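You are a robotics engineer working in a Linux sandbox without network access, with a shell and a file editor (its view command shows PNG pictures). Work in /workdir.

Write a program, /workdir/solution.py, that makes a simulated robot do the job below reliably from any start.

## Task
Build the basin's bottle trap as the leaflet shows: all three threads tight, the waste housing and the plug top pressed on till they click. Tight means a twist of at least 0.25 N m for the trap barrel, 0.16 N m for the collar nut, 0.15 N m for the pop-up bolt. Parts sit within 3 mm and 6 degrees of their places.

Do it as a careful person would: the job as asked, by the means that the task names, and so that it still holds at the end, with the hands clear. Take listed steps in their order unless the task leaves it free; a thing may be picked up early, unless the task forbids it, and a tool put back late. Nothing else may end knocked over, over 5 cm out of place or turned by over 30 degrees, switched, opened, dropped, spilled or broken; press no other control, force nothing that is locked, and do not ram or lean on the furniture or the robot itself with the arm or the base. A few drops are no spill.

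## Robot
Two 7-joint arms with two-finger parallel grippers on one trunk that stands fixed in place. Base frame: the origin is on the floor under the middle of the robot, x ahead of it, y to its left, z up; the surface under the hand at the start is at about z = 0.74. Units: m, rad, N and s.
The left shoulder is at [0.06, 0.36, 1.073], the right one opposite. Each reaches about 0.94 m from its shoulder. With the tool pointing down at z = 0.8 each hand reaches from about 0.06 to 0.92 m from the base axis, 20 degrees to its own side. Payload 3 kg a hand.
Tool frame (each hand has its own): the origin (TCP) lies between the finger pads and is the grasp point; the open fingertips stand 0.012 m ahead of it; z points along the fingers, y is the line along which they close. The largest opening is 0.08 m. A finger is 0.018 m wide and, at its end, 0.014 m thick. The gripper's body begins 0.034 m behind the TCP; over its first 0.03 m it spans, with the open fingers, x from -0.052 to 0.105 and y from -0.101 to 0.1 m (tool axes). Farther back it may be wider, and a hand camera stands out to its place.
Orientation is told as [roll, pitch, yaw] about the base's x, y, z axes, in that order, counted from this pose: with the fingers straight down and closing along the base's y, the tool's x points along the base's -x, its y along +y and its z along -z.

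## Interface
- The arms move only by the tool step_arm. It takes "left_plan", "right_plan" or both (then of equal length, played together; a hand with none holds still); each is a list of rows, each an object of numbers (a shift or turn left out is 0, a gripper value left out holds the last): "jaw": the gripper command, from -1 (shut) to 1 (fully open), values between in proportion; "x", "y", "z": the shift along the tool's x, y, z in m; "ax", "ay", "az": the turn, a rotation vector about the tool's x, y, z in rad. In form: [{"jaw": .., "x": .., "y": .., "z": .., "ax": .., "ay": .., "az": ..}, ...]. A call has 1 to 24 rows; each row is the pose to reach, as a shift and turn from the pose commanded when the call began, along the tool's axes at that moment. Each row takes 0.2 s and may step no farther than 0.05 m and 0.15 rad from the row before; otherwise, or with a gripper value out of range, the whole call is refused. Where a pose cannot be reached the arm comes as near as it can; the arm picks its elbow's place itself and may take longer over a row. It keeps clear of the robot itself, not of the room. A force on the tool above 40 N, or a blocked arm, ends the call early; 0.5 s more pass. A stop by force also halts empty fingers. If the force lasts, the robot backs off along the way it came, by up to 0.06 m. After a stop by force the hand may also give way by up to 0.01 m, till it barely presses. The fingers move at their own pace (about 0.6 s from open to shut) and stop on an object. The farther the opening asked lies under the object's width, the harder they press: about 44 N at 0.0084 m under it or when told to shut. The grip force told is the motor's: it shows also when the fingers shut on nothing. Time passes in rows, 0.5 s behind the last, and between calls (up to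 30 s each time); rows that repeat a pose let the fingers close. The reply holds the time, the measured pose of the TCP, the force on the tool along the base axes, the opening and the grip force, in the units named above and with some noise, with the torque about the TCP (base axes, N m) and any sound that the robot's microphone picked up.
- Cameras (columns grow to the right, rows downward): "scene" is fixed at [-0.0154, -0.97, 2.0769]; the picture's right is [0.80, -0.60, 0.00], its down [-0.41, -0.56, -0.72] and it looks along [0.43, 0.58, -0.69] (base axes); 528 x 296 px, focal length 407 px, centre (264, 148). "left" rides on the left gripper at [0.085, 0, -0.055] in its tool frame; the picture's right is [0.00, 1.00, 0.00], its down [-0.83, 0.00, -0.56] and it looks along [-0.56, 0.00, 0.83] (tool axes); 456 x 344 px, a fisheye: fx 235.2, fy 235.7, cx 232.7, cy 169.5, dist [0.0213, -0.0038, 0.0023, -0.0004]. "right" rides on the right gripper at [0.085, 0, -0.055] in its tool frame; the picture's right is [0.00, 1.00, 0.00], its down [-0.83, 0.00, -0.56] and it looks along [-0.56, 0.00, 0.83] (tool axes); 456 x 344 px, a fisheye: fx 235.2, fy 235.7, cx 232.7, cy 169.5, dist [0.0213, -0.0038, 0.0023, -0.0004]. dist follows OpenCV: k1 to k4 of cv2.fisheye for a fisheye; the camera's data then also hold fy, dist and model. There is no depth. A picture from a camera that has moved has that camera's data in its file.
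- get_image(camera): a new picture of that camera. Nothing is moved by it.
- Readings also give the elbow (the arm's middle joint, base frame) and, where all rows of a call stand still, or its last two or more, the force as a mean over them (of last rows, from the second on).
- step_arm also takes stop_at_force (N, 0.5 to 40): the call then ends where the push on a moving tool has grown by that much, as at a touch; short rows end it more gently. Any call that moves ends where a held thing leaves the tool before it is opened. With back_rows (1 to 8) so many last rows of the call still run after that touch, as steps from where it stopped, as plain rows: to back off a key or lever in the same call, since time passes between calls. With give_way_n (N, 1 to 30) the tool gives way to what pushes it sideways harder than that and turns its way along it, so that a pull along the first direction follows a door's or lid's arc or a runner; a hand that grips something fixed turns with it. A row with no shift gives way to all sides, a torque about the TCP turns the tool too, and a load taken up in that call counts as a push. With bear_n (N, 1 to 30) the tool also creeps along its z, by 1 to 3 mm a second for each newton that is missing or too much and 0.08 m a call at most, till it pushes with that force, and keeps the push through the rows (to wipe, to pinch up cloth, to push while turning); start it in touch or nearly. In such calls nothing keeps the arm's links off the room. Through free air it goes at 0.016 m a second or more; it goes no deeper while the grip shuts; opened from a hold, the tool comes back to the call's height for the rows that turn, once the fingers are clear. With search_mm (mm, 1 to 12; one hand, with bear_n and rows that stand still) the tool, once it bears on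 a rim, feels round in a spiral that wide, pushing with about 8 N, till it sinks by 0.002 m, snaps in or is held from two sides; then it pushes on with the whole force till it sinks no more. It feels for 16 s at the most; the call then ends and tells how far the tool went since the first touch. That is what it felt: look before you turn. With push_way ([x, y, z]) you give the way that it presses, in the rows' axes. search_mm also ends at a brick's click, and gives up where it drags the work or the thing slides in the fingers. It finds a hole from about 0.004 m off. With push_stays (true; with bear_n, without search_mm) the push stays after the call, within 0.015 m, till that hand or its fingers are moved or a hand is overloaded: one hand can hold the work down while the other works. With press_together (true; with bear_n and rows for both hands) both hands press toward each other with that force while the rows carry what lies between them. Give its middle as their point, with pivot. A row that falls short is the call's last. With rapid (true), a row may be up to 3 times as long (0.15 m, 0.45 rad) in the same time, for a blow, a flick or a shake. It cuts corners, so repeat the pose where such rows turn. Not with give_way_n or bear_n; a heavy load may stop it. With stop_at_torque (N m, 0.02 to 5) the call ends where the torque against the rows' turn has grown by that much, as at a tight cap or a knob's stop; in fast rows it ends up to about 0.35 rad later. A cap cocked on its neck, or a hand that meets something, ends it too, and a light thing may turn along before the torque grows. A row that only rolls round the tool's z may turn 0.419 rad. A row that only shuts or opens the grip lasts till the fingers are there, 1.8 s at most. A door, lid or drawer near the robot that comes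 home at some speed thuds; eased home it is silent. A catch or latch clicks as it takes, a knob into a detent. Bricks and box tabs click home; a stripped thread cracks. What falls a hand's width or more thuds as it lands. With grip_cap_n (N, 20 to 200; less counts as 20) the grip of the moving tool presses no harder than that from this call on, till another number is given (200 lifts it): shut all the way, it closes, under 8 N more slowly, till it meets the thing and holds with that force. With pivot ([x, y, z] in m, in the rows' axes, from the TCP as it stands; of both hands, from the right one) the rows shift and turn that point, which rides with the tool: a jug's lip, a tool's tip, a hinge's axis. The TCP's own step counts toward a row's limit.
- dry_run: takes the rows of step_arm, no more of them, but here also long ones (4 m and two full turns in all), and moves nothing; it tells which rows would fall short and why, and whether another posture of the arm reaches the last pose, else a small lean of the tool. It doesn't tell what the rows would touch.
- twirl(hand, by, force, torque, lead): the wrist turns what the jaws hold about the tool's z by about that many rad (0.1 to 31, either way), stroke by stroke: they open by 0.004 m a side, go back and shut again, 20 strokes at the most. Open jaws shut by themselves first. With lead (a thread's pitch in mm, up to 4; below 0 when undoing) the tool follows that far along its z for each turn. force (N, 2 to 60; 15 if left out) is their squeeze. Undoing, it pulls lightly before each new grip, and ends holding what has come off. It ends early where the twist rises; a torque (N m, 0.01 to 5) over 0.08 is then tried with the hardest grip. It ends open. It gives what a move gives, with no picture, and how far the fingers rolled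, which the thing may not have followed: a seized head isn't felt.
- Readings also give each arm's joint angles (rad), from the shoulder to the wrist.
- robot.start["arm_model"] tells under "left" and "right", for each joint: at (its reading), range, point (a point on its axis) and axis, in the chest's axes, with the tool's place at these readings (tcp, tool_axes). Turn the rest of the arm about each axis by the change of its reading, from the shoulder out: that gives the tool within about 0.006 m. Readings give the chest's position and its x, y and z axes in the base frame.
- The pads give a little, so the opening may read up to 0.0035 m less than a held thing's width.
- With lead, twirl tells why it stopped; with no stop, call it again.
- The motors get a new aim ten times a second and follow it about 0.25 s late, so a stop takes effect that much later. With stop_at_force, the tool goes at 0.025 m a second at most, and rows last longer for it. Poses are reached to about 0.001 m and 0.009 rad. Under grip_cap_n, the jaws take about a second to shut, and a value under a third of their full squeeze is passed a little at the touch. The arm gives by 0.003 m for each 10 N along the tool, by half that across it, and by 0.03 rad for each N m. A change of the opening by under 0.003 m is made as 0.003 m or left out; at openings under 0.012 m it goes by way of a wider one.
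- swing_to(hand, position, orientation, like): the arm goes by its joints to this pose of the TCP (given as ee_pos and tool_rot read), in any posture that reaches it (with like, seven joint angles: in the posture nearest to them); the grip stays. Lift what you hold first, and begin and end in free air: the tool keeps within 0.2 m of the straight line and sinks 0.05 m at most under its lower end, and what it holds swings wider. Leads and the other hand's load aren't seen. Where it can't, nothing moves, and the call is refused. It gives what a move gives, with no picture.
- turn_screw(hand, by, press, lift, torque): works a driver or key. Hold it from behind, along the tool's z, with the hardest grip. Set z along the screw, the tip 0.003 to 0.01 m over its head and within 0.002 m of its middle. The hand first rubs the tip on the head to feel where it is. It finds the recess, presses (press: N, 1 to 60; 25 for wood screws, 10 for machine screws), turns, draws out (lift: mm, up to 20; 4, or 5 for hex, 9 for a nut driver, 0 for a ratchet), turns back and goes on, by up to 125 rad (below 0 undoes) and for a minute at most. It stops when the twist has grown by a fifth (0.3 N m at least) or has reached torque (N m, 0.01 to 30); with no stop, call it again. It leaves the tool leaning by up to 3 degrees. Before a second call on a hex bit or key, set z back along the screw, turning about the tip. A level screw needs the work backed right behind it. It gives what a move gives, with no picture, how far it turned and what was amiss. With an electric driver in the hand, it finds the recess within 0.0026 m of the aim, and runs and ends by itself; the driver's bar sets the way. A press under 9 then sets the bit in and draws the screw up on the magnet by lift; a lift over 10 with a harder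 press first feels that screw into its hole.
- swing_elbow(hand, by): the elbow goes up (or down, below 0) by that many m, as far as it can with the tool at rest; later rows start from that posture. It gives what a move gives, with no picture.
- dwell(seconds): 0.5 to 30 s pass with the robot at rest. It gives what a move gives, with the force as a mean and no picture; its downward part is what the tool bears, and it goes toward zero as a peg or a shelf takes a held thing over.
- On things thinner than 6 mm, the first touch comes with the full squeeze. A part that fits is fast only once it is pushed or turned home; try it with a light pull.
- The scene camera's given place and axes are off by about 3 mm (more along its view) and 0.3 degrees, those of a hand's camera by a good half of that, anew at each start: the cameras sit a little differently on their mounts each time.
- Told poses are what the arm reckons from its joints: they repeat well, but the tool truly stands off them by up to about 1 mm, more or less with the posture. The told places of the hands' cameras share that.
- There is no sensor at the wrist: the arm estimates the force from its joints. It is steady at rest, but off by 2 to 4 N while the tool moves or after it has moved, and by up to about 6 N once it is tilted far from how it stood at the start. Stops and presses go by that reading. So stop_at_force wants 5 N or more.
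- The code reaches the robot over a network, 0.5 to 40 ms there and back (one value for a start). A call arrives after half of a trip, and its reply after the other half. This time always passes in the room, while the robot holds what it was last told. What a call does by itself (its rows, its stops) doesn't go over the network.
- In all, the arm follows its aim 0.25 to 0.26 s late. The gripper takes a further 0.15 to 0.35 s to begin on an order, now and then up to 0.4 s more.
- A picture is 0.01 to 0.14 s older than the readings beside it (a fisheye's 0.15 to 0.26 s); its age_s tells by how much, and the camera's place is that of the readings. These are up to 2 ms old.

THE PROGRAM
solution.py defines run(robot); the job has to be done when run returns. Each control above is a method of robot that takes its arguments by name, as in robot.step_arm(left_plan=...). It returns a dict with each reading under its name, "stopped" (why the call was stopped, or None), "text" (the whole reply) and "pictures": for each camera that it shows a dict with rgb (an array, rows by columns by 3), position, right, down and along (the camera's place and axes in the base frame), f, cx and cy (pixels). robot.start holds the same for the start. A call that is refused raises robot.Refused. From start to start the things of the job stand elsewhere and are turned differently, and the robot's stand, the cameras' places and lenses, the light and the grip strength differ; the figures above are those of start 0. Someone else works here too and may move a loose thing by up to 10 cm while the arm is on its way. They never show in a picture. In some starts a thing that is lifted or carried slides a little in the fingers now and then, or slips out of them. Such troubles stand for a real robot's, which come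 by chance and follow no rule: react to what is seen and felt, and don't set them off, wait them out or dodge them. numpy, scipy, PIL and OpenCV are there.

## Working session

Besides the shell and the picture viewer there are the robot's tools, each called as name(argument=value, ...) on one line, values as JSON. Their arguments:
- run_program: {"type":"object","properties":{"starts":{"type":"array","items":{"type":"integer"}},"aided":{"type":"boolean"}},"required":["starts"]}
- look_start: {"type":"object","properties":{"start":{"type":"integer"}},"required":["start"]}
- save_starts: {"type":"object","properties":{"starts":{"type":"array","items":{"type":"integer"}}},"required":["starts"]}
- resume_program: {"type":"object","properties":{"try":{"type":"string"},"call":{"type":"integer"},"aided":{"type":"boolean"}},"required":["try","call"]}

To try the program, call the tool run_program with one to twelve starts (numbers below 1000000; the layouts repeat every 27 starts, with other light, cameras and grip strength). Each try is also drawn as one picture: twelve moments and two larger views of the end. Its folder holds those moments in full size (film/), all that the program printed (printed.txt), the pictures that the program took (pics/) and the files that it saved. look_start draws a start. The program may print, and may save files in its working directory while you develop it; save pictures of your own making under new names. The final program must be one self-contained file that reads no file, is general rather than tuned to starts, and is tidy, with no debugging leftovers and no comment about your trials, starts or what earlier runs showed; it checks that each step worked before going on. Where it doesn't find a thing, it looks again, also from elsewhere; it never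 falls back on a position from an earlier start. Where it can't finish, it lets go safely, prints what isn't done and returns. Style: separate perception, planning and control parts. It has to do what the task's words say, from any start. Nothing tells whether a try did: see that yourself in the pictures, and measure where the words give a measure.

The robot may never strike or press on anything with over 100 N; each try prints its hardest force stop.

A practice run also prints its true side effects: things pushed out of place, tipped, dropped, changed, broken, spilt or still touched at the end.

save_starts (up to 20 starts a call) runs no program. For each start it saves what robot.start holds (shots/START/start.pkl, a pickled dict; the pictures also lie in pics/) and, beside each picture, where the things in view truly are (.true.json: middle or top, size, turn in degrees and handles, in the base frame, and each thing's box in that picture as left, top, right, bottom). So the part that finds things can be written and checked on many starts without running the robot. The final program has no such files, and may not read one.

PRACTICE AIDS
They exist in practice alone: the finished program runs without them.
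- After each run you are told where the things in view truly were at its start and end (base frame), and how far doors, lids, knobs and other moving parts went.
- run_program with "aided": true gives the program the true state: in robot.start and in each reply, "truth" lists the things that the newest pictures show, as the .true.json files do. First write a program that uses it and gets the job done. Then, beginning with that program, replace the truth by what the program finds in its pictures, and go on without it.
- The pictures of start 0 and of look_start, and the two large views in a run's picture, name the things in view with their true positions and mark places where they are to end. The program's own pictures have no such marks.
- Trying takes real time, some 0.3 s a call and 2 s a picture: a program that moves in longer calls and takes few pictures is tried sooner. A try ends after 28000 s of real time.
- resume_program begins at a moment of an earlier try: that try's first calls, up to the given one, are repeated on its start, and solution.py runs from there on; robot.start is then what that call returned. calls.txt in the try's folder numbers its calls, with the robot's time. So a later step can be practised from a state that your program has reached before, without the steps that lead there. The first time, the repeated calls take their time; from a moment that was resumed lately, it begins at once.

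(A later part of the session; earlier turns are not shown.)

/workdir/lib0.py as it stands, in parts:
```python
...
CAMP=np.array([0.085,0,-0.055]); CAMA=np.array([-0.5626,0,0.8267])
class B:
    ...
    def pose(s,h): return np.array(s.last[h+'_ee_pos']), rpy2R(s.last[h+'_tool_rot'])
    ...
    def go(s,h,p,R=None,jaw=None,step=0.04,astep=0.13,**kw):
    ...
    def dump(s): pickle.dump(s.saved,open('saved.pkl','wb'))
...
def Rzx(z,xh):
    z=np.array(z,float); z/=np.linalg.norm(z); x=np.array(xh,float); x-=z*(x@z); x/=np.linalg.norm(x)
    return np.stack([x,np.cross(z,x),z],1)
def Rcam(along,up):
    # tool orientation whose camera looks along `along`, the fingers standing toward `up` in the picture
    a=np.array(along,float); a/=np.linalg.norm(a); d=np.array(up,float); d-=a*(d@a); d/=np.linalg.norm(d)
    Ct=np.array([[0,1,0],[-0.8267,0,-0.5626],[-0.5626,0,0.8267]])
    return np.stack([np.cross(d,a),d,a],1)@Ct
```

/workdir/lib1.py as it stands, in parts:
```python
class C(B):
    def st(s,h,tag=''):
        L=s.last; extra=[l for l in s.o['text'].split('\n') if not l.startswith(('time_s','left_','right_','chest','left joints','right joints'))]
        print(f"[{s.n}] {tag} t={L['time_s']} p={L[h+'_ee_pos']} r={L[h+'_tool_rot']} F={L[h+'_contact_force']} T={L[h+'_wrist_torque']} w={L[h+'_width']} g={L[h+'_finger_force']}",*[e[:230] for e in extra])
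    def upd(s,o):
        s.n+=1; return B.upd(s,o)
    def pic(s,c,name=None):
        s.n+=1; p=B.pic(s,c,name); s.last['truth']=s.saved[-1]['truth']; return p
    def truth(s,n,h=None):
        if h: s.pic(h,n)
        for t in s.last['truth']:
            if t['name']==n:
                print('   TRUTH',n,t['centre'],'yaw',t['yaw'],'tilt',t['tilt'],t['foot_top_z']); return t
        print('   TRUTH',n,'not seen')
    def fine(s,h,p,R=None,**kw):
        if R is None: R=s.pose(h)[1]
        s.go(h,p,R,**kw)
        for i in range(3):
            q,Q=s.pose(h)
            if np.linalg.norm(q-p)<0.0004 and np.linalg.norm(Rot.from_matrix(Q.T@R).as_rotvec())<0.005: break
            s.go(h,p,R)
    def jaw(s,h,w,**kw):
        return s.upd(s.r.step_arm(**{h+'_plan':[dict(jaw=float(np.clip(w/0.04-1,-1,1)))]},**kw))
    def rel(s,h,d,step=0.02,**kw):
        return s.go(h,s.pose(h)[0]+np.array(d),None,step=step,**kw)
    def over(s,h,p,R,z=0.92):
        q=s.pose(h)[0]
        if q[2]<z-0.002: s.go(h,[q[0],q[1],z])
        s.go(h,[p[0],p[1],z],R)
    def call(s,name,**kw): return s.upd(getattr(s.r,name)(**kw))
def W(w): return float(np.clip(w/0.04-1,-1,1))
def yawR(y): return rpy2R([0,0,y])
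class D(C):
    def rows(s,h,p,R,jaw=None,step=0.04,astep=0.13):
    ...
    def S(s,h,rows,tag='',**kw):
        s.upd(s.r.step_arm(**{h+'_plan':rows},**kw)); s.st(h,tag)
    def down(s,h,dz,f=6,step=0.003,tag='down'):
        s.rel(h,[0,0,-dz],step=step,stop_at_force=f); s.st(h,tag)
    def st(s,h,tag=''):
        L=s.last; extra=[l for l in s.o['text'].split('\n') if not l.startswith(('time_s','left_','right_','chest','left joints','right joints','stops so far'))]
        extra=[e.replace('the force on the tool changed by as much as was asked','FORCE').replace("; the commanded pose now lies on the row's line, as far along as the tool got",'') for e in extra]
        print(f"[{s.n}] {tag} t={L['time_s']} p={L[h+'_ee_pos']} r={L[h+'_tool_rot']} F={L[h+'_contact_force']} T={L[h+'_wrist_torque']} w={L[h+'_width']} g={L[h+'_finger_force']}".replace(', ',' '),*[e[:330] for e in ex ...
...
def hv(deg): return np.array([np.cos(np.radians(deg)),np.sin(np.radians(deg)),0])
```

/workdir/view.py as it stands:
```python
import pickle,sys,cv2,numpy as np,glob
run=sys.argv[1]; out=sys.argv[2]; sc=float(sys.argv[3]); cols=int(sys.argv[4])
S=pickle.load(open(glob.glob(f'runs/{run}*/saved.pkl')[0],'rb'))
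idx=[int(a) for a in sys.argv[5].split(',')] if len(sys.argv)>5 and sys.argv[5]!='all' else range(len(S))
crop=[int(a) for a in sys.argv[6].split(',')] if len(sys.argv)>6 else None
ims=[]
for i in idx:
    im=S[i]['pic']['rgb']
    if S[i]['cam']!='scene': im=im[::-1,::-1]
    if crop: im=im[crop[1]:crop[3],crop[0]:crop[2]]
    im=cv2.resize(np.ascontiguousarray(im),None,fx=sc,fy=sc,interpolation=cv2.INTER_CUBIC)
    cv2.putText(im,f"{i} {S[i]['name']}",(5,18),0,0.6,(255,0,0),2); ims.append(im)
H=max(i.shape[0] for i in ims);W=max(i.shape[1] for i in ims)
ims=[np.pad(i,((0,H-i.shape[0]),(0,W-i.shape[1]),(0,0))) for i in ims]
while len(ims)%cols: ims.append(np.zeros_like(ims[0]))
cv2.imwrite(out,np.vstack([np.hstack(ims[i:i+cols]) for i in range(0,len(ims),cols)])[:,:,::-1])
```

```bash
cd /workdir; cat > e18.py <<'E'
import time
def run(robot):
    b=D(robot); h='right'; g='left'
    def tr(c=h):
        b.truth('pop-up bolt',c); b.truth('waste housing'); b.truth('dip tube')
    b.jaw(h,0.034); b.S(h,[dict(z=-0.003)]); b.jaw(h,0)
    for j in range(2):
        b.S(h,[dict(z=0.006)]*2,'press')
        for i in range(4):
            b.S(h,[dict(az=0.4*k,z=0.00125*0.4*k/6.283) for k in (1,2,3)],'turn',stop_at_torque=0.25); 
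            s=b.o['stopped']
            tr()
            t=[t for t in b.last['truth'] if t['name']=='waste housing'][0]
            if s or abs(t['yaw']-14)>15: b.st(g,'side'); b.dump(); return
        z=b.pose(h)[0][2]
        b.S(h,[dict(z=-0.006)]*2,'unload')
        b.jaw(h,0.034); b.S(h,[dict(az=-0.4*k) for k in range(1,13)],'back'); b.jaw(h,0)
    b.dump()
E
cat lib0.py lib1.py e18.py > solution.py
```

```text
(no output)
```

resume_program(try="026_start7", call=528, aided=true)

```text
start 7: the program ran to its end; ended at 646 s after 10 calls; force stops 0; side effects: bt barrel is still touched; bt clicker is still touched; picture: runs/027_start7/film.png
truly, at the start (base frame, m): hair sieve middle [0.637, 0.0, 0.777], turned -66.0 degrees; base seal middle [0.672, 0.155, 0.759], turned -90.0 degrees; dip tube middle [0.774, 0.129, 0.797], turned -51.0 degrees; tube washer middle [0.743, 0.36, 0.751], turned 114.0 degrees; waste gasket middle [0.672, -0.205, 0.76], turned -90.0 degrees; strainer flange middle [0.789, -0.172, 0.757], turned 176.0 degrees; trap barrel middle [0.62, 0.368, 0.77], turned 153.0 degrees; collar nut middle [0.639, -0.113, 0.758], turned 26.0 degrees; waste housing middle [0.775, -0.067, 0.769], turned 81.0 degrees; pop-up bolt middle [0.706, -0.317, 0.759], turned 85.0 degrees; plug top middle [0.81, -0.326, 0.758], turned -170.0 degrees; trap base middle [0.74, 0.02, 0.776], turned -90.0 degrees; grey draining board middle [0.74, 0.02, 0.755], turned -90.0 degrees
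truly, at the end (base frame, m): base seal middle [0.741, 0.02, 0.792], turned -60.0 degrees; dip tube middle [0.741, 0.021, 0.859], turned -38.0 degrees; waste gasket middle [0.74, 0.021, 0.933], turned -119.0 degrees; strainer flange middle [0.741, 0.021, 0.931], turned 87.0 degrees; trap barrel middle [0.733, 0.035, 0.831], turned 117.0 degrees; collar nut middle [0.74, 0.02, 0.867], turned -71.0 degrees; waste housing middle [0.741, 0.021, 0.913], turned -10.0 degrees; pop-up bolt middle [0.741, 0.021, 0.941], turned -46.0 degrees; plug top middle [0.81, -0.326, 0.758], turned -170.0 degrees; trap base middle [0.74, 0.02, 0.776], turned -54.0 degrees; grey draining board middle [0.74, 0.02, 0.755], turned -90.0 degrees; bottle trap leaflet middle [1.018, -0.089, 0.873], turned -95.0 degrees
[2]  t=640.1 p=[0.7402 0.0199 0.9572] r=[-0.002 -0.007 -2.484] F=[-1.9 0.9 -1.7] T=[0.04 -0.14 -0.12] w=0.0341 g=0.1
[4] press t=641.9 p=[0.7404 0.0201 0.9571] r=[0.0 -0.005 -2.484] F=[-3.4 0.4 7.3] T=[-0.04 -0.05 -0.11] w=0.0211 g=29.1
[5] turn t=643.0 p=[0.7407 0.0202 0.9569] r=[0.002 0.0 2.602] F=[-2.5 -0.1 7.3] T=[0.06 -0.03 -0.18] w=0.0211 g=29.2
   TRUTH pop-up bolt [0.741, 0.02, 0.941] yaw 91.0 tilt 0 [0.911, 0.971]
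   TRUTH waste housing [0.74, 0.02, 0.913] yaw 14.0 tilt 0 [0.892, 0.934]
   TRUTH dip tube [0.74, 0.02, 0.859] yaw -15.0 tilt 0 [0.81, 0.908]
[7] turn t=644.5 p=[0.7403 0.0201 0.9566] r=[-0.002 -0.002 1.401] F=[-3.8 -1.0 8.3] T=[0.07 -0.18 -0.14] w=0.0211 g=28.7
   TRUTH pop-up bolt [0.74, 0.02, 0.941] yaw 22.0 tilt 0 [0.911, 0.971]
   TRUTH waste housing [0.74, 0.02, 0.913] yaw 13.0 tilt 0 [0.892, 0.934]
   TRUTH dip tube [0.74, 0.02, 0.859] yaw -15.0 tilt 0 [0.81, 0.908]
[9] turn t=646.0 p=[0.741 0.0202 0.9565] r=[0.002 -0.002 0.203] F=[-0.5 0.7 8.0] T=[-0.15 -0.11 -0.2] w=0.0211 g=29.1
   TRUTH pop-up bolt [0.741, 0.021, 0.941] yaw -46.0 tilt 0 [0.911, 0.971]
   TRUTH waste housing [0.741, 0.021, 0.913] yaw -10.0 tilt 0 [0.892, 0.934]
   TRUTH dip tube [0.741, 0.021, 0.859] yaw -38.0 tilt 0 [0.81, 0.908]
[10] side t=646.0 p=[0.7138 0.0722 0.8328] r=[-0.009 1.393 2.03] F=[1.0 1.2 2.6] T=[0.38 0.34 -0.25] w=0.0315 g=29.3
```

```bash
cd /workdir; cat > e19.py <<'E'
import time
def run(robot):
    b=D(robot); h='right'; g='left'
    B0=np.array([0.7405,0.0203,0])
    def tr(c=h):
        b.truth('pop-up bolt',c); b.truth('waste housing')
    b.S(h,[dict(z=-0.006)]*2,'unload'); b.jaw(h,0.034); b.fine(h,B0+Z*0.9565,yawR(2.1)); b.jaw(h,0)
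    b.jaw(g,0.06); p,R=b.pose(g); b.go(g,p-R[:,2]*0.04)
    o=hv(108); gam=np.radians(-5); R=Rzx(-o*np.cos(gam)-Z*np.sin(gam),Z); p=B0+Z*0.917+o*0.006
    b.go(g,p-R[:,2]*0.09,R,jaw=1.0); b.st(g,'pre'); b.go(g,p,R,step=0.01,stop_at_force=8); b.st(g,'in'); b.jaw(g,0); b.S(g,[dict()]*3,'hold'); b.st(h,'top'); tr(g)
    for i in range(8):
        b.S(h,[dict(az=0.025)]*3,'turn'); b.st(g,'   side')
    tr(g)
    b.jaw(h,0.034); b.jaw(g,0.08); b.go(g,p-R[:,2]*0.09); b.go(g,[0.62,0.3,1.0],yawR(1.4)); b.rel(h,[0,0,0.06])
    c=np.array([0.81,-0.326,0.7635]); b.go(h,[c[0],c[1],1.0],yawR(0),jaw=W(0.075)); b.go(h,c+Z*0.025); b.truth('plug top',h); b.fine(h,c,yawR(0),step=0.005); b.jaw(h,0); b.st(h,'grip'); b.truth('plug top',h)
    b.rel(h,[0,0,0.245]); b.go(h,B0+Z*1.005); b.fine(h,B0+Z*0.992,yawR(0),step=0.01); b.truth('plug top',h); b.truth('pop-up bolt')
    b.down(h,0.03,6,0.002); b.truth('plug top',h)
    for i in range(10):
        b.S(h,[dict(z=0.001),dict(z=0.002),dict(z=0.002),dict(z=0.002)],'push'); 
        if 'snap' in b.o['text'] or 'click' in b.o['text']: break
    b.truth('plug top',h); b.truth('pop-up bolt')
    b.dump()
E
cat lib0.py lib1.py e19.py > solution.py
```

```text
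(no output)
```

resume_program(try="027_start7", call=538, aided=true)

```text
start 7: the program ran to its end; ended at 712 s after 49 calls; force stops 0; side effects: bt plug is still touched; picture: runs/028_start7/film.png
truly, at the start (base frame, m): hair sieve middle [0.637, 0.0, 0.777], turned -66.0 degrees; base seal middle [0.672, 0.155, 0.759], turned -90.0 degrees; dip tube middle [0.774, 0.129, 0.797], turned -51.0 degrees; tube washer middle [0.743, 0.36, 0.751], turned 114.0 degrees; waste gasket middle [0.672, -0.205, 0.76], turned -90.0 degrees; strainer flange middle [0.789, -0.172, 0.757], turned 176.0 degrees; trap barrel middle [0.62, 0.368, 0.77], turned 153.0 degrees; collar nut middle [0.639, -0.113, 0.758], turned 26.0 degrees; waste housing middle [0.775, -0.067, 0.769], turned 81.0 degrees; pop-up bolt middle [0.706, -0.317, 0.759], turned 85.0 degrees; plug top middle [0.81, -0.326, 0.758], turned -170.0 degrees; trap base middle [0.74, 0.02, 0.776], turned -90.0 degrees; grey draining board middle [0.74, 0.02, 0.755], turned -90.0 degrees
truly, at the end (base frame, m): dip tube middle [0.741, 0.021, 0.859], turned -38.0 degrees; waste gasket middle [0.74, 0.021, 0.933], turned -120.0 degrees; strainer flange middle [0.741, 0.021, 0.931], turned 86.0 degrees; trap barrel middle [0.733, 0.036, 0.831], turned 117.0 degrees; collar nut middle [0.74, 0.02, 0.867], turned -71.0 degrees; waste housing middle [0.741, 0.021, 0.913], turned -10.0 degrees; pop-up bolt middle [0.741, 0.021, 0.941], turned -57.0 degrees; plug top middle [0.741, 0.021, 0.971], turned -170.0 degrees; trap base middle [0.74, 0.02, 0.776], turned -54.0 degrees; grey draining board middle [0.74, 0.02, 0.755], turned -90.0 degrees; bottle trap leaflet middle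 [1.018, -0.089, 0.873], turned -95.0 degrees
 0.21 -0.38] w=0.055 g=28.4
[19] turn t=671.6 p=[0.74 0.0209 0.9565] r=[-0.002 -0.005 1.976] F=[-2.4 -0.8 -0.8] T=[0.12 -0.17 0.0] w=0.0211 g=28.9
[19]    side t=671.6 p=[0.7385 0.0261 0.918] r=[3.07 1.483 -1.333] F=[1.8 0.1 1.8] T=[0.39 0.23 -0.4] w=0.055 g=29.0
[20] turn t=672.7 p=[0.74 0.0209 0.9565] r=[-0.002 -0.005 1.951] F=[-1.8 -0.1 -0.3] T=[0.11 -0.09 0.11] w=0.0211 g=28.5
[20]    side t=672.7 p=[0.7385 0.0261 0.918] r=[3.07 1.483 -1.333] F=[1.7 0.1 1.8] T=[0.39 0.23 -0.4] w=0.055 g=28.8
[21] turn t=673.8 p=[0.74 0.0209 0.9565] r=[-0.002 -0.005 1.927] F=[-1.2 -0.4 -0.1] T=[0.17 -0.13 0.04] w=0.0211 g=29.2
[21]    side t=673.8 p=[0.7385 0.0261 0.918] r=[3.068 1.483 -1.335] F=[1.6 0.1 1.8] T=[0.38 0.24 -0.43] w=0.055 g=29.2
[22] turn t=674.9 p=[0.7401 0.0209 0.9565] r=[-0.002 -0.005 1.903] F=[-1.0 0.3 1.4] T=[0.1 -0.15 0.11] w=0.0211 g=29.1
[22]    side t=674.9 p=[0.7385 0.0261 0.918] r=[3.068 1.483 -1.335] F=[1.6 0.1 1.8] T=[0.39 0.25 -0.41] w=0.055 g=28.4
   TRUTH pop-up bolt [0.74, 0.02, 0.941] yaw -58.0 tilt 0 [0.911, 0.971]
   TRUTH waste housing [0.74, 0.02, 0.913] yaw -10.0 tilt 0 [0.892, 0.934]
   TRUTH plug top [0.81, -0.326, 0.758] yaw -170.0 tilt 0 [0.748, 0.769]
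[34] grip t=693.9 p=[0.8103 -0.3261 0.7634] r=[-0.002 0.003 0.0] F=[-1.6 0.7 1.3] T=[0.15 -0.01 -0.2] w=0.0561 g=29.0
   TRUTH plug top [0.81, -0.326, 0.759] yaw -170.0 tilt 0 [0.748, 0.769]
   TRUTH plug top [0.74, 0.021, 0.987] yaw -170.0 tilt 0 [0.977, 0.998]
   TRUTH pop-up bolt [0.74, 0.021, 0.941] yaw -57.0 tilt 0 [0.911, 0.971]
[42] down t=705.7 p=[0.7409 0.0209 0.9767] r=[-0.002 0.003 0.0] F=[-1.7 -0.7 0.7] T=[0.09 -0.17 -0.09] w=0.0561 g=29.2 stopped in row 12 (right hand): FORCE
   TRUTH plug top [0.74, 0.021, 0.972] yaw -170.0 tilt 0 [0.961, 0.983]
[44] push t=707.0 p=[0.741 0.0207 0.9766] r=[0.0 0.002 0.0] F=[-3.2 -0.4 3.2] T=[0.06 -0.26 -0.12] w=0.0561 g=28.8
[45] push t=708.3 p=[0.7408 0.0207 0.9765] r=[0.0 0.0 0.0] F=[-2.0 -0.9 5.7] T=[0.14 -0.18 -0.05] w=0.0561 g=29.0
[46] push t=709.6 p=[0.7407 0.0208 0.9764] r=[0.0 0.0 0.0] F=[-0.8 -1.0 8.0] T=[0.15 -0.14 -0.1] w=0.0561 g=28.8
[47] push t=710.9 p=[0.7413 0.0207 0.9763] r=[0.002 -0.002 0.0] F=[-1.8 0.4 12.9] T=[-0.02 -0.01 -0.18] w=0.0561 g=29.2
[48] push t=712.2 p=[0.7411 0.0205 0.9754] r=[0.0 0.0 0.0] F=[-1.7 -0.8 14.5] T=[0.09 0.15 -0.23] w=0.0561 g=28.4 heard: snap
   TRUTH plug top [0.741, 0.021, 0.971] yaw -170.0 tilt 0 [0.96, 0.981]
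   TRUTH pop-up bolt [0.741, 0.021, 0.941] yaw -57.0 tilt 0 [0.911, 0.971]
```

```bash
cd /workdir; head -27 runs/028_start7/printed.txt | cut -c1-220; python view.py 028 tmp/a.png 1.0 4 all
```

```text
[1] unload t=646.9 p=[0.7403 0.0203 0.9562] r=[0.002 0.003 0.203] F=[0.3 0.6 -0.5] T=[0.02 -0.04 -0.2] w=0.0211 g=29.1
[10] pre t=659.0 p=[0.7112 0.1108 0.9085] r=[-3.112 1.485 -1.227] F=[-0.1 0.6 2.3] T=[0.42 0.22 -0.17] w=0.0794 g=0.1
[11] in t=663.4 p=[0.7392 0.0258 0.918] r=[3.077 1.485 -1.319] F=[1.2 0.2 1.8] T=[0.34 0.25 -0.14] w=0.0794 g=0.1
[13] hold t=666.1 p=[0.7386 0.026 0.918] r=[3.072 1.485 -1.328] F=[1.7 -0.1 2.1] T=[0.42 0.3 -0.3] w=0.055 g=29.7
[13] top t=666.1 p=[0.74 0.0208 0.9565] r=[-0.002 -0.005 2.096] F=[-1.5 -0.2 -0.4] T=[0.31 -0.16 -0.1] w=0.0211 g=29.1
   TRUTH pop-up bolt [0.74, 0.02, 0.941] yaw -47.0 tilt 0 [0.911, 0.971]
   TRUTH waste housing [0.74, 0.02, 0.913] yaw -10.0 tilt 0 [0.892, 0.934]
[15] turn t=667.2 p=[0.74 0.0209 0.9565] r=[-0.002 -0.005 2.072] F=[-1.5 -0.4 -0.2] T=[0.17 -0.07 0.05] w=0.0211 g=29.2
[15]    side t=667.2 p=[0.7386 0.0261 0.918] r=[3.072 1.484 -1.33] F=[1.7 0.0 1.9] T=[0.39 0.23 -0.39] w=0.055 g=29.3
[16] turn t=668.3 p=[0.74 0.0209 0.9565] r=[-0.002 -0.005 2.049] F=[-0.6 -0.4 0.2] T=[0.14 -0.03 -0.05] w=0.0211 g=29.1
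[16]    side t=668.3 p=[0.7386 0.0261 0.918] r=[3.07 1.484 -1.332] F=[2.0 0.1 1.8] T=[0.4 0.22 -0.39] w=0.055 g=28.7
[17] turn t=669.4 p=[0.74 0.0209 0.9565] r=[-0.001 -0.005 2.026] F=[-1.8 0.5 0.3] T=[0.06 -0.24 -0.13] w=0.0211 g=28.9
[17]    side t=669.4 p=[0.7386 0.0261 0.918] r=[3.07 1.484 -1.332] F=[1.7 -0.1 1.9] T=[0.39 0.21 -0.37] w=0.055 g=28.6
[18] turn t=670.5 p=[0.74 0.0209 0.9565] r=[-0.001 -0.005 2.0] F=[-1.9 0.3 -0.2] T=[0.05 -0.28 -0.01] w=0.0211 g=29.2
[18]    side t=670.5 p=[0.7386 0.0261 0.918] r=[3.07 1.483 -1.333] F=[1.8 0.1 1.7] T=[0.4 0.21 -0.38] w=0.055 g=28.4
[19] turn t=671.6 p=[0.74 0.0209 0.9565] r=[-0.002 -0.005 1.976] F=[-2.4 -0.8 -0.8] T=[0.12 -0.17 0.0] w=0.0211 g=28.9
[19]    side t=671.6 p=[0.7385 0.0261 0.918] r=[3.07 1.483 -1.333] F=[1.8 0.1 1.8] T=[0.39 0.23 -0.4] w=0.055 g=29.0
[20] turn t=672.7 p=[0.74 0.0209 0.9565] r=[-0.002 -0.005 1.951] F=[-1.8 -0.1 -0.3] T=[0.11 -0.09 0.11] w=0.0211 g=28.5
[20]    side t=672.7 p=[0.7385 0.0261 0.918] r=[3.07 1.483 -1.333] F=[1.7 0.1 1.8] T=[0.39 0.23 -0.4] w=0.055 g=28.8
[21] turn t=673.8 p=[0.74 0.0209 0.9565] r=[-0.002 -0.005 1.927] F=[-1.2 -0.4 -0.1] T=[0.17 -0.13 0.04] w=0.0211 g=29.2
[21]    side t=673.8 p=[0.7385 0.0261 0.918] r=[3.068 1.483 -1.335] F=[1.6 0.1 1.8] T=[0.38 0.24 -0.43] w=0.055 g=29.2
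[22] turn t=674.9 p=[0.7401 0.0209 0.9565] r=[-0.002 -0.005 1.903] F=[-1.0 0.3 1.4] T=[0.1 -0.15 0.11] w=0.0211 g=29.1
[22]    side t=674.9 p=[0.7385 0.0261 0.918] r=[3.068 1.483 -1.335] F=[1.6 0.1 1.8] T=[0.39 0.25 -0.41] w=0.055 g=28.4
   TRUTH pop-up bolt [0.74, 0.02, 0.941] yaw -58.0 tilt 0 [0.911, 0.971]
   TRUTH waste housing [0.74, 0.02, 0.913] yaw -10.0 tilt 0 [0.892, 0.934]
   TRUTH plug top [0.81, -0.326, 0.758] yaw -170.0 tilt 0 [0.748, 0.769]
[34] grip t=693.9 p=[0.8103 -0.3261 0.7634] r=[-0.002 0.003 0.0] F=[-1.6 0.7 1.3] T=[0.15 -0.01 -0.2] w=0.0561 g=29.0
```

View /workdir/tmp/a.png

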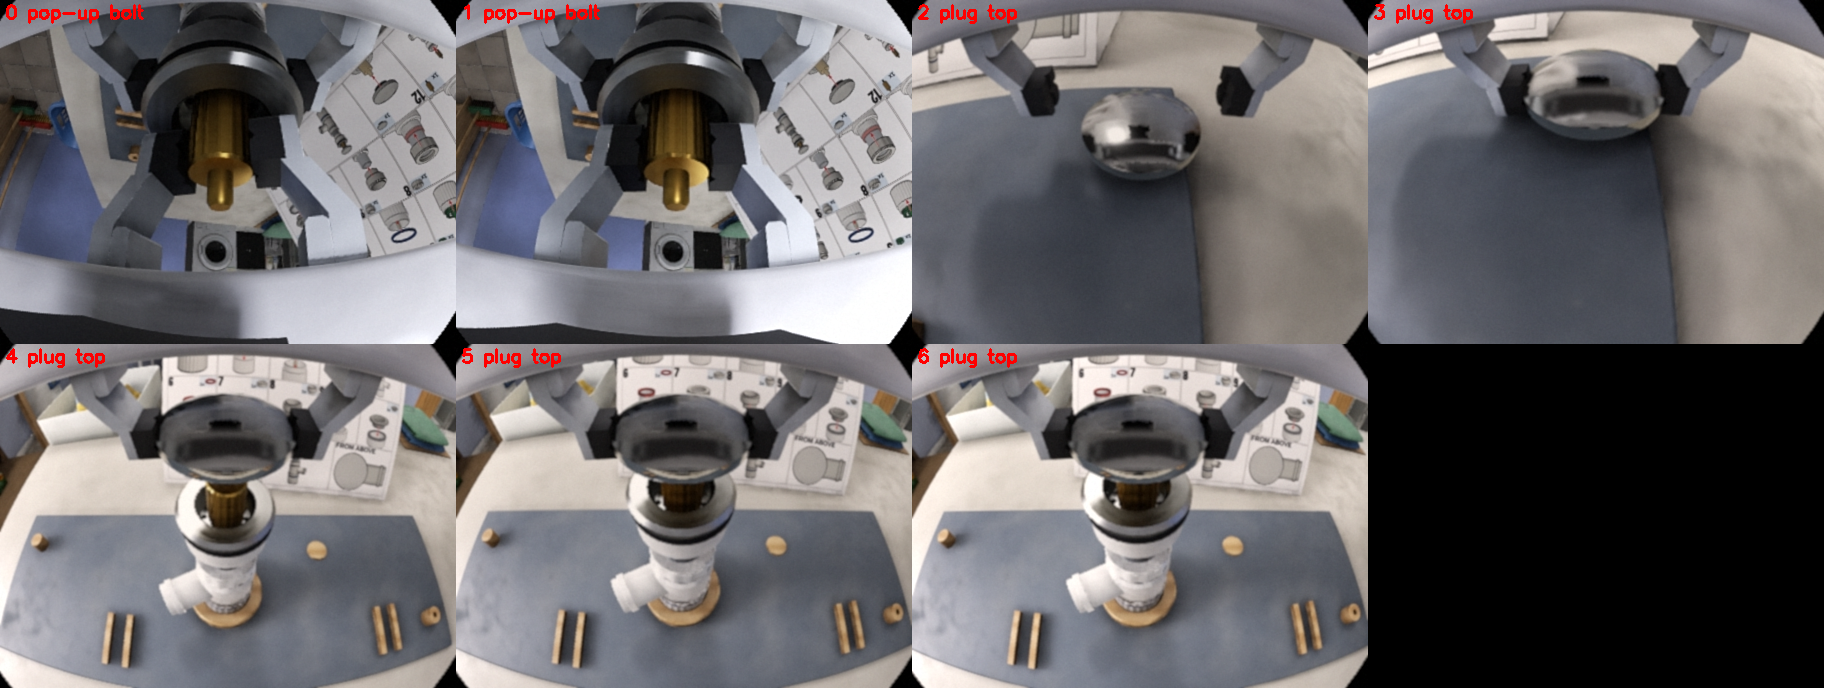

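```bash
cd /workdir; cat > e20.py <<'E'
import time
def run(robot):
    b=D(robot); h='right'; g='left'
    def tr(c=h):
        b.truth('pop-up bolt',c); b.truth('waste housing')
    for i in range(14):
        b.upd(robot.step_arm(right_plan=[dict(az=0.05)]*3)); L=b.last
        print(i,L['right_tool_rot'][2],L['right_wrist_torque'][2],L['left_wrist_torque'][2],L['right_finger_force'],L['right_width'],'heard' in b.o['text'] and b.o['text'][-60:])
        if i%4==1: tr(g)
    for i in range(3):
        b.call('dwell',seconds=0.5); L=b.last; print(L['right_wrist_torque'],L['left_wrist_torque'])
    print(b.o['text'])
    b.jaw(h,0.034)
    for i in range(3):
        b.call('dwell',seconds=0.5); L=b.last; print(L['right_wrist_torque'],L['left_wrist_torque'])
E
cat lib0.py lib1.py e20.py > solution.py
```

```text
(no output)
```

resume_program(try="028_start7", call=560, aided=true)

```text
start 7: the program ran to its end; ended at 698 s after 25 calls; force stops 0; side effects: bt waste is still touched; picture: runs/029_start7/film.png
truly, at the start (base frame, m): hair sieve middle [0.637, 0.0, 0.777], turned -66.0 degrees; base seal middle [0.672, 0.155, 0.759], turned -90.0 degrees; dip tube middle [0.774, 0.129, 0.797], turned -51.0 degrees; tube washer middle [0.743, 0.36, 0.751], turned 114.0 degrees; waste gasket middle [0.672, -0.205, 0.76], turned -90.0 degrees; strainer flange middle [0.789, -0.172, 0.757], turned 176.0 degrees; trap barrel middle [0.62, 0.368, 0.77], turned 153.0 degrees; collar nut middle [0.639, -0.113, 0.758], turned 26.0 degrees; waste housing middle [0.775, -0.067, 0.769], turned 81.0 degrees; pop-up bolt middle [0.706, -0.317, 0.759], turned 85.0 degrees; plug top middle [0.81, -0.326, 0.758], turned -170.0 degrees; trap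 base middle [0.74, 0.02, 0.776], turned -90.0 degrees; grey draining board middle [0.74, 0.02, 0.755], turned -90.0 degrees
truly, at the end (base frame, m): base seal middle [0.741, 0.02, 0.792], turned -60.0 degrees; dip tube middle [0.74, 0.02, 0.859], turned -38.0 degrees; waste gasket middle [0.74, 0.021, 0.933], turned -120.0 degrees; strainer flange middle [0.74, 0.021, 0.931], turned 84.0 degrees; trap barrel middle [0.732, 0.035, 0.831], turned 118.0 degrees; collar nut middle [0.74, 0.02, 0.867], turned -70.0 degrees; waste housing middle [0.74, 0.02, 0.913], turned -10.0 degrees; pop-up bolt middle [0.74, 0.02, 0.941], turned -87.0 degrees; trap base middle [0.74, 0.02, 0.776], turned -53.0 degrees; grey draining board middle [0.74, 0.02, 0.755], turned -90.0 degrees; bottle trap leaflet middle [1.018, -0.089, 0.873], turned -95.0 degrees
0 1.854 0.0 -0.45 29.3 0.0211 False
1 1.803 0.01 -0.47 28.5 0.0211 False
   TRUTH pop-up bolt [0.74, 0.02, 0.941] yaw -63.0 tilt 0 [0.911, 0.971]
   TRUTH waste housing [0.74, 0.02, 0.913] yaw -11.0 tilt 0 [0.892, 0.934]
2 1.754 0.04 -0.45 29.3 0.0211 False
3 1.704 0.17 -0.51 29.1 0.0211 False
4 1.654 0.12 -0.47 29.2 0.0211 False
5 1.604 0.14 -0.49 29.4 0.0211 False
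   TRUTH pop-up bolt [0.74, 0.02, 0.941] yaw -75.0 tilt 0 [0.911, 0.971]
   TRUTH waste housing [0.74, 0.02, 0.913] yaw -11.0 tilt 0 [0.892, 0.934]
6 1.558 0.03 -0.49 28.9 0.0211 False
7 1.508 0.06 -0.49 28.4 0.0211 False
8 1.456 0.18 -0.53 29.4 0.0211 False
9 1.41 0.15 -0.56 29.4 0.0211 False
   TRUTH pop-up bolt [0.74, 0.02, 0.941] yaw -84.0 tilt 0 [0.911, 0.971]
   TRUTH waste housing [0.74, 0.02, 0.913] yaw -11.0 tilt 0 [0.892, 0.934]
10 1.353 0.2 -0.52 29.7 0.0209 False
11 1.306 0.02 -0.5 28.4 0.0211 False
12 1.255 0.12 -0.46 28.8 0.0211 False
13 1.204 0.03 -0.45 28.4 0.0211 False
   TRUTH pop-up bolt [0.74, 0.02, 0.941] yaw -87.0 tilt 0 [0.911, 0.971]
   TRUTH waste housing [0.74, 0.02, 0.913] yaw -11.0 tilt 0 [0.892, 0.934]
[0.19, -0.06, 0.01] [0.38, 0.21, -0.42]
[0.17, -0.01, -0.05] [0.44, 0.16, -0.36]
[0.24, -0.25, -0.07] [0.4, 0.37, -0.33]
time_s: 693.4
left_ee_pos: [0.7384, 0.026, 0.918]
left_tool_rot: [3.065, 1.484, -1.337]
left_contact_force: [1.1, 0.2, 2.3]
left_mean force: [1.32, 0.34, 2.21]
left_wrist_torque: [0.4, 0.37, -0.33]
left_width: 0.055
left_finger_force: 29.2
left_joint angles: [-0.113, 0.89, 0.457, 1.642, 1.845, 1.086, 0.49]
left_elbow: [0.354, 0.3569, 1.2151]
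right_ee_pos: [0.7405, 0.0211, 0.9562]
right_tool_rot: [-0.002, -0.007, 1.2]
right_contact_force: [-1.4, -0.7, -1.0]
right_mean force: [-1.69, -0.64, -0.92]
right_wrist_torque: [0.24, -0.25, -0.07]
right_width: 0.0211
right_finger_force: 28.5
right_joint angles: [0.414, 0.915, 0.175, 0.976, -0.141, 1.257, -0.639]
right_elbow: [0.3289, -0.226, 1.2022]
chest position: [0.0001, -0.0001, 1.0731]
chest axes: [[1.0, 0.0, 0.0], [0.0, 1.0, 0.0], [0.0, 0.0, 1.0]]
[0.18, -0.12, -0.16] [0.43, 0.28, -0.24]
[0.17, -0.14, -0.16] [0.43, 0.28, -0.25]
[0.16, -0.13, -0.16] [0.43, 0.27, -0.26]
```

```bash
cd /workdir; head -12 runs/029_start7/printed.txt | cut -c1-220
```

```text
0 1.854 0.0 -0.45 29.3 0.0211 False
1 1.803 0.01 -0.47 28.5 0.0211 False
   TRUTH pop-up bolt [0.74, 0.02, 0.941] yaw -63.0 tilt 0 [0.911, 0.971]
   TRUTH waste housing [0.74, 0.02, 0.913] yaw -11.0 tilt 0 [0.892, 0.934]
2 1.754 0.04 -0.45 29.3 0.0211 False
3 1.704 0.17 -0.51 29.1 0.0211 False
4 1.654 0.12 -0.47 29.2 0.0211 False
5 1.604 0.14 -0.49 29.4 0.0211 False
   TRUTH pop-up bolt [0.74, 0.02, 0.941] yaw -75.0 tilt 0 [0.911, 0.971]
   TRUTH waste housing [0.74, 0.02, 0.913] yaw -11.0 tilt 0 [0.892, 0.934]
6 1.558 0.03 -0.49 28.9 0.0211 False
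7 1.508 0.06 -0.49 28.4 0.0211 False
```

```bash
cd /workdir; cat > e21.py <<'E'
import time
def both(b,pl,Rl,pr,Rr):
    while True:
        a=b.rows('left',pl,Rl,1.0); c=b.rows('right',pr,Rr,1.0); n=max(len(a),len(c)); a+=[a[-1]]*(n-len(a)); c+=[c[-1]]*(n-len(c))
        b.upd(b.r.step_arm(left_plan=a[:24],right_plan=c[:24]))
        if n<=24: return
def run(robot):
    b=D(robot)
    for c in ('left','right'): b.saved.append(dict(name='start',cam=c,pic=robot.start['pictures'][c],truth=robot.start.get('truth'),read={k:v for k,v in b.last.items() if k not in('pictures','truth','arm_model')}))
    R=Rcam([np.sin(0.28),0,-np.cos(0.28)],[1,0,0]); T={}
    for yl,yr in ((0.36,-0.10),(0.13,-0.33)):
        both(b,np.array([0.66,yl,1.02])-R@CAMP,R,np.array([0.66,yr,1.02])-R@CAMP,R); time.sleep(0.3)
        for h in ('left','right'):
            b.pic(h,'survey'); T.update({t['name']:t for t in b.last['truth']})
    both(b,[0.55,0.35,1.0],yawR(0),[0.55,-0.35,1.0],yawR(0))
    G={'hair sieve':(0.060,0.03),'dip tube':(0.086,0.046),'collar nut':(0.018,0.064),'waste housing':(0.030,0.07),'strainer flange':(0.0165,0.072),'plug top':(0.0155,0.072)}
    n=0
    for name,(gz,op) in G.items():
        t=T.get(name)
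        if not t or t['tilt']>2: continue
        c=np.array(t['centre']); h='left' if name in('hair sieve','dip tube') else 'right'; sh=np.array([0.06,0.36 if h=='left' else -0.36])
        if np.linalg.norm(c[:2]-sh)>0.79: continue
        others=[np.array(u['centre'][:2]) for k,u in T.items() if k!=name and 'board' not in k and 'leaflet' not in k and u['centre'][2]>0.74]
        def clear(y): return min(np.linalg.norm(o-c[:2]-s*hv(y+90)[:2]) for o in others for s in (-0.045,0.045))
        y=max((-60,-30,0,30,60),key=clear)
        if clear(y)<0.055: continue
        tb=T.get('dip tube')
        if name!='dip tube' and tb and np.linalg.norm(np.array(tb['centre'][:2])-c[:2])<0.135: continue
        R=yawR(np.radians(y)); c[2]=t['foot_top_z'][0]+gz
        b.over(h,c,R,0.92); b.go(h,c+Z*0.05,R,jaw=W(op)); time.sleep(0.3); b.pic(h,'pre '+name); u=[u for u in b.last['truth'] if u['name']==name]
        if not u or np.linalg.norm(np.array(u[0]['centre'])-t['centre'])>0.003: print('MOVED',name,t['centre'],u and u[0]['centre']); b.rel(h,[0,0,0.1]); b.go(h,[0.55,sh[1],1.0],yawR(0)); continue
        b.go(h,c+Z*0.012,R); b.go(h,c,R,step=0.005,stop_at_force=8); b.jaw(h,0); out=[]; lost=False
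        for k,d in enumerate(([0,0,0],[0,0,0.04],[0,0,0.16],[-0.1,0,0.16],[0,0,0.16])):
            if k: b.go(h,c+d,R)
            o=b.o; time.sleep(0.3); b.pic(h,f'held{k} '+name); u=[u for u in b.last['truth'] if u['name']==name]; p,Q=b.pose(h)
            out.append((np.round(Q.T@(np.array(u[0]['centre'])-p)*1000).astype(int).tolist(),u[0]['tilt'],b.last[h+'_width']) if u else None)
            if o['stopped'] or 'heard' in o['text']: out.append(o['text'].split('chest axes')[1][40:300])
            if b.last[h+'_width']<0.003: lost=True; break
        print(name,'g',b.last[h+'_finger_force'],*out,u[0] if lost and u else '')
        if not lost: b.go(h,c+Z*0.015,R); b.rel(h,[0,0,-0.02],step=0.005,stop_at_force=6); b.jaw(h,op)
        b.go(h,[c[0],c[1],0.93]); b.go(h,[0.55,sh[1],1.0],yawR(0)); n+=1
        if n>=3: break
    b.dump()
E
cat lib0.py lib1.py e21.py > solution.py
```

```text
(no output)
```

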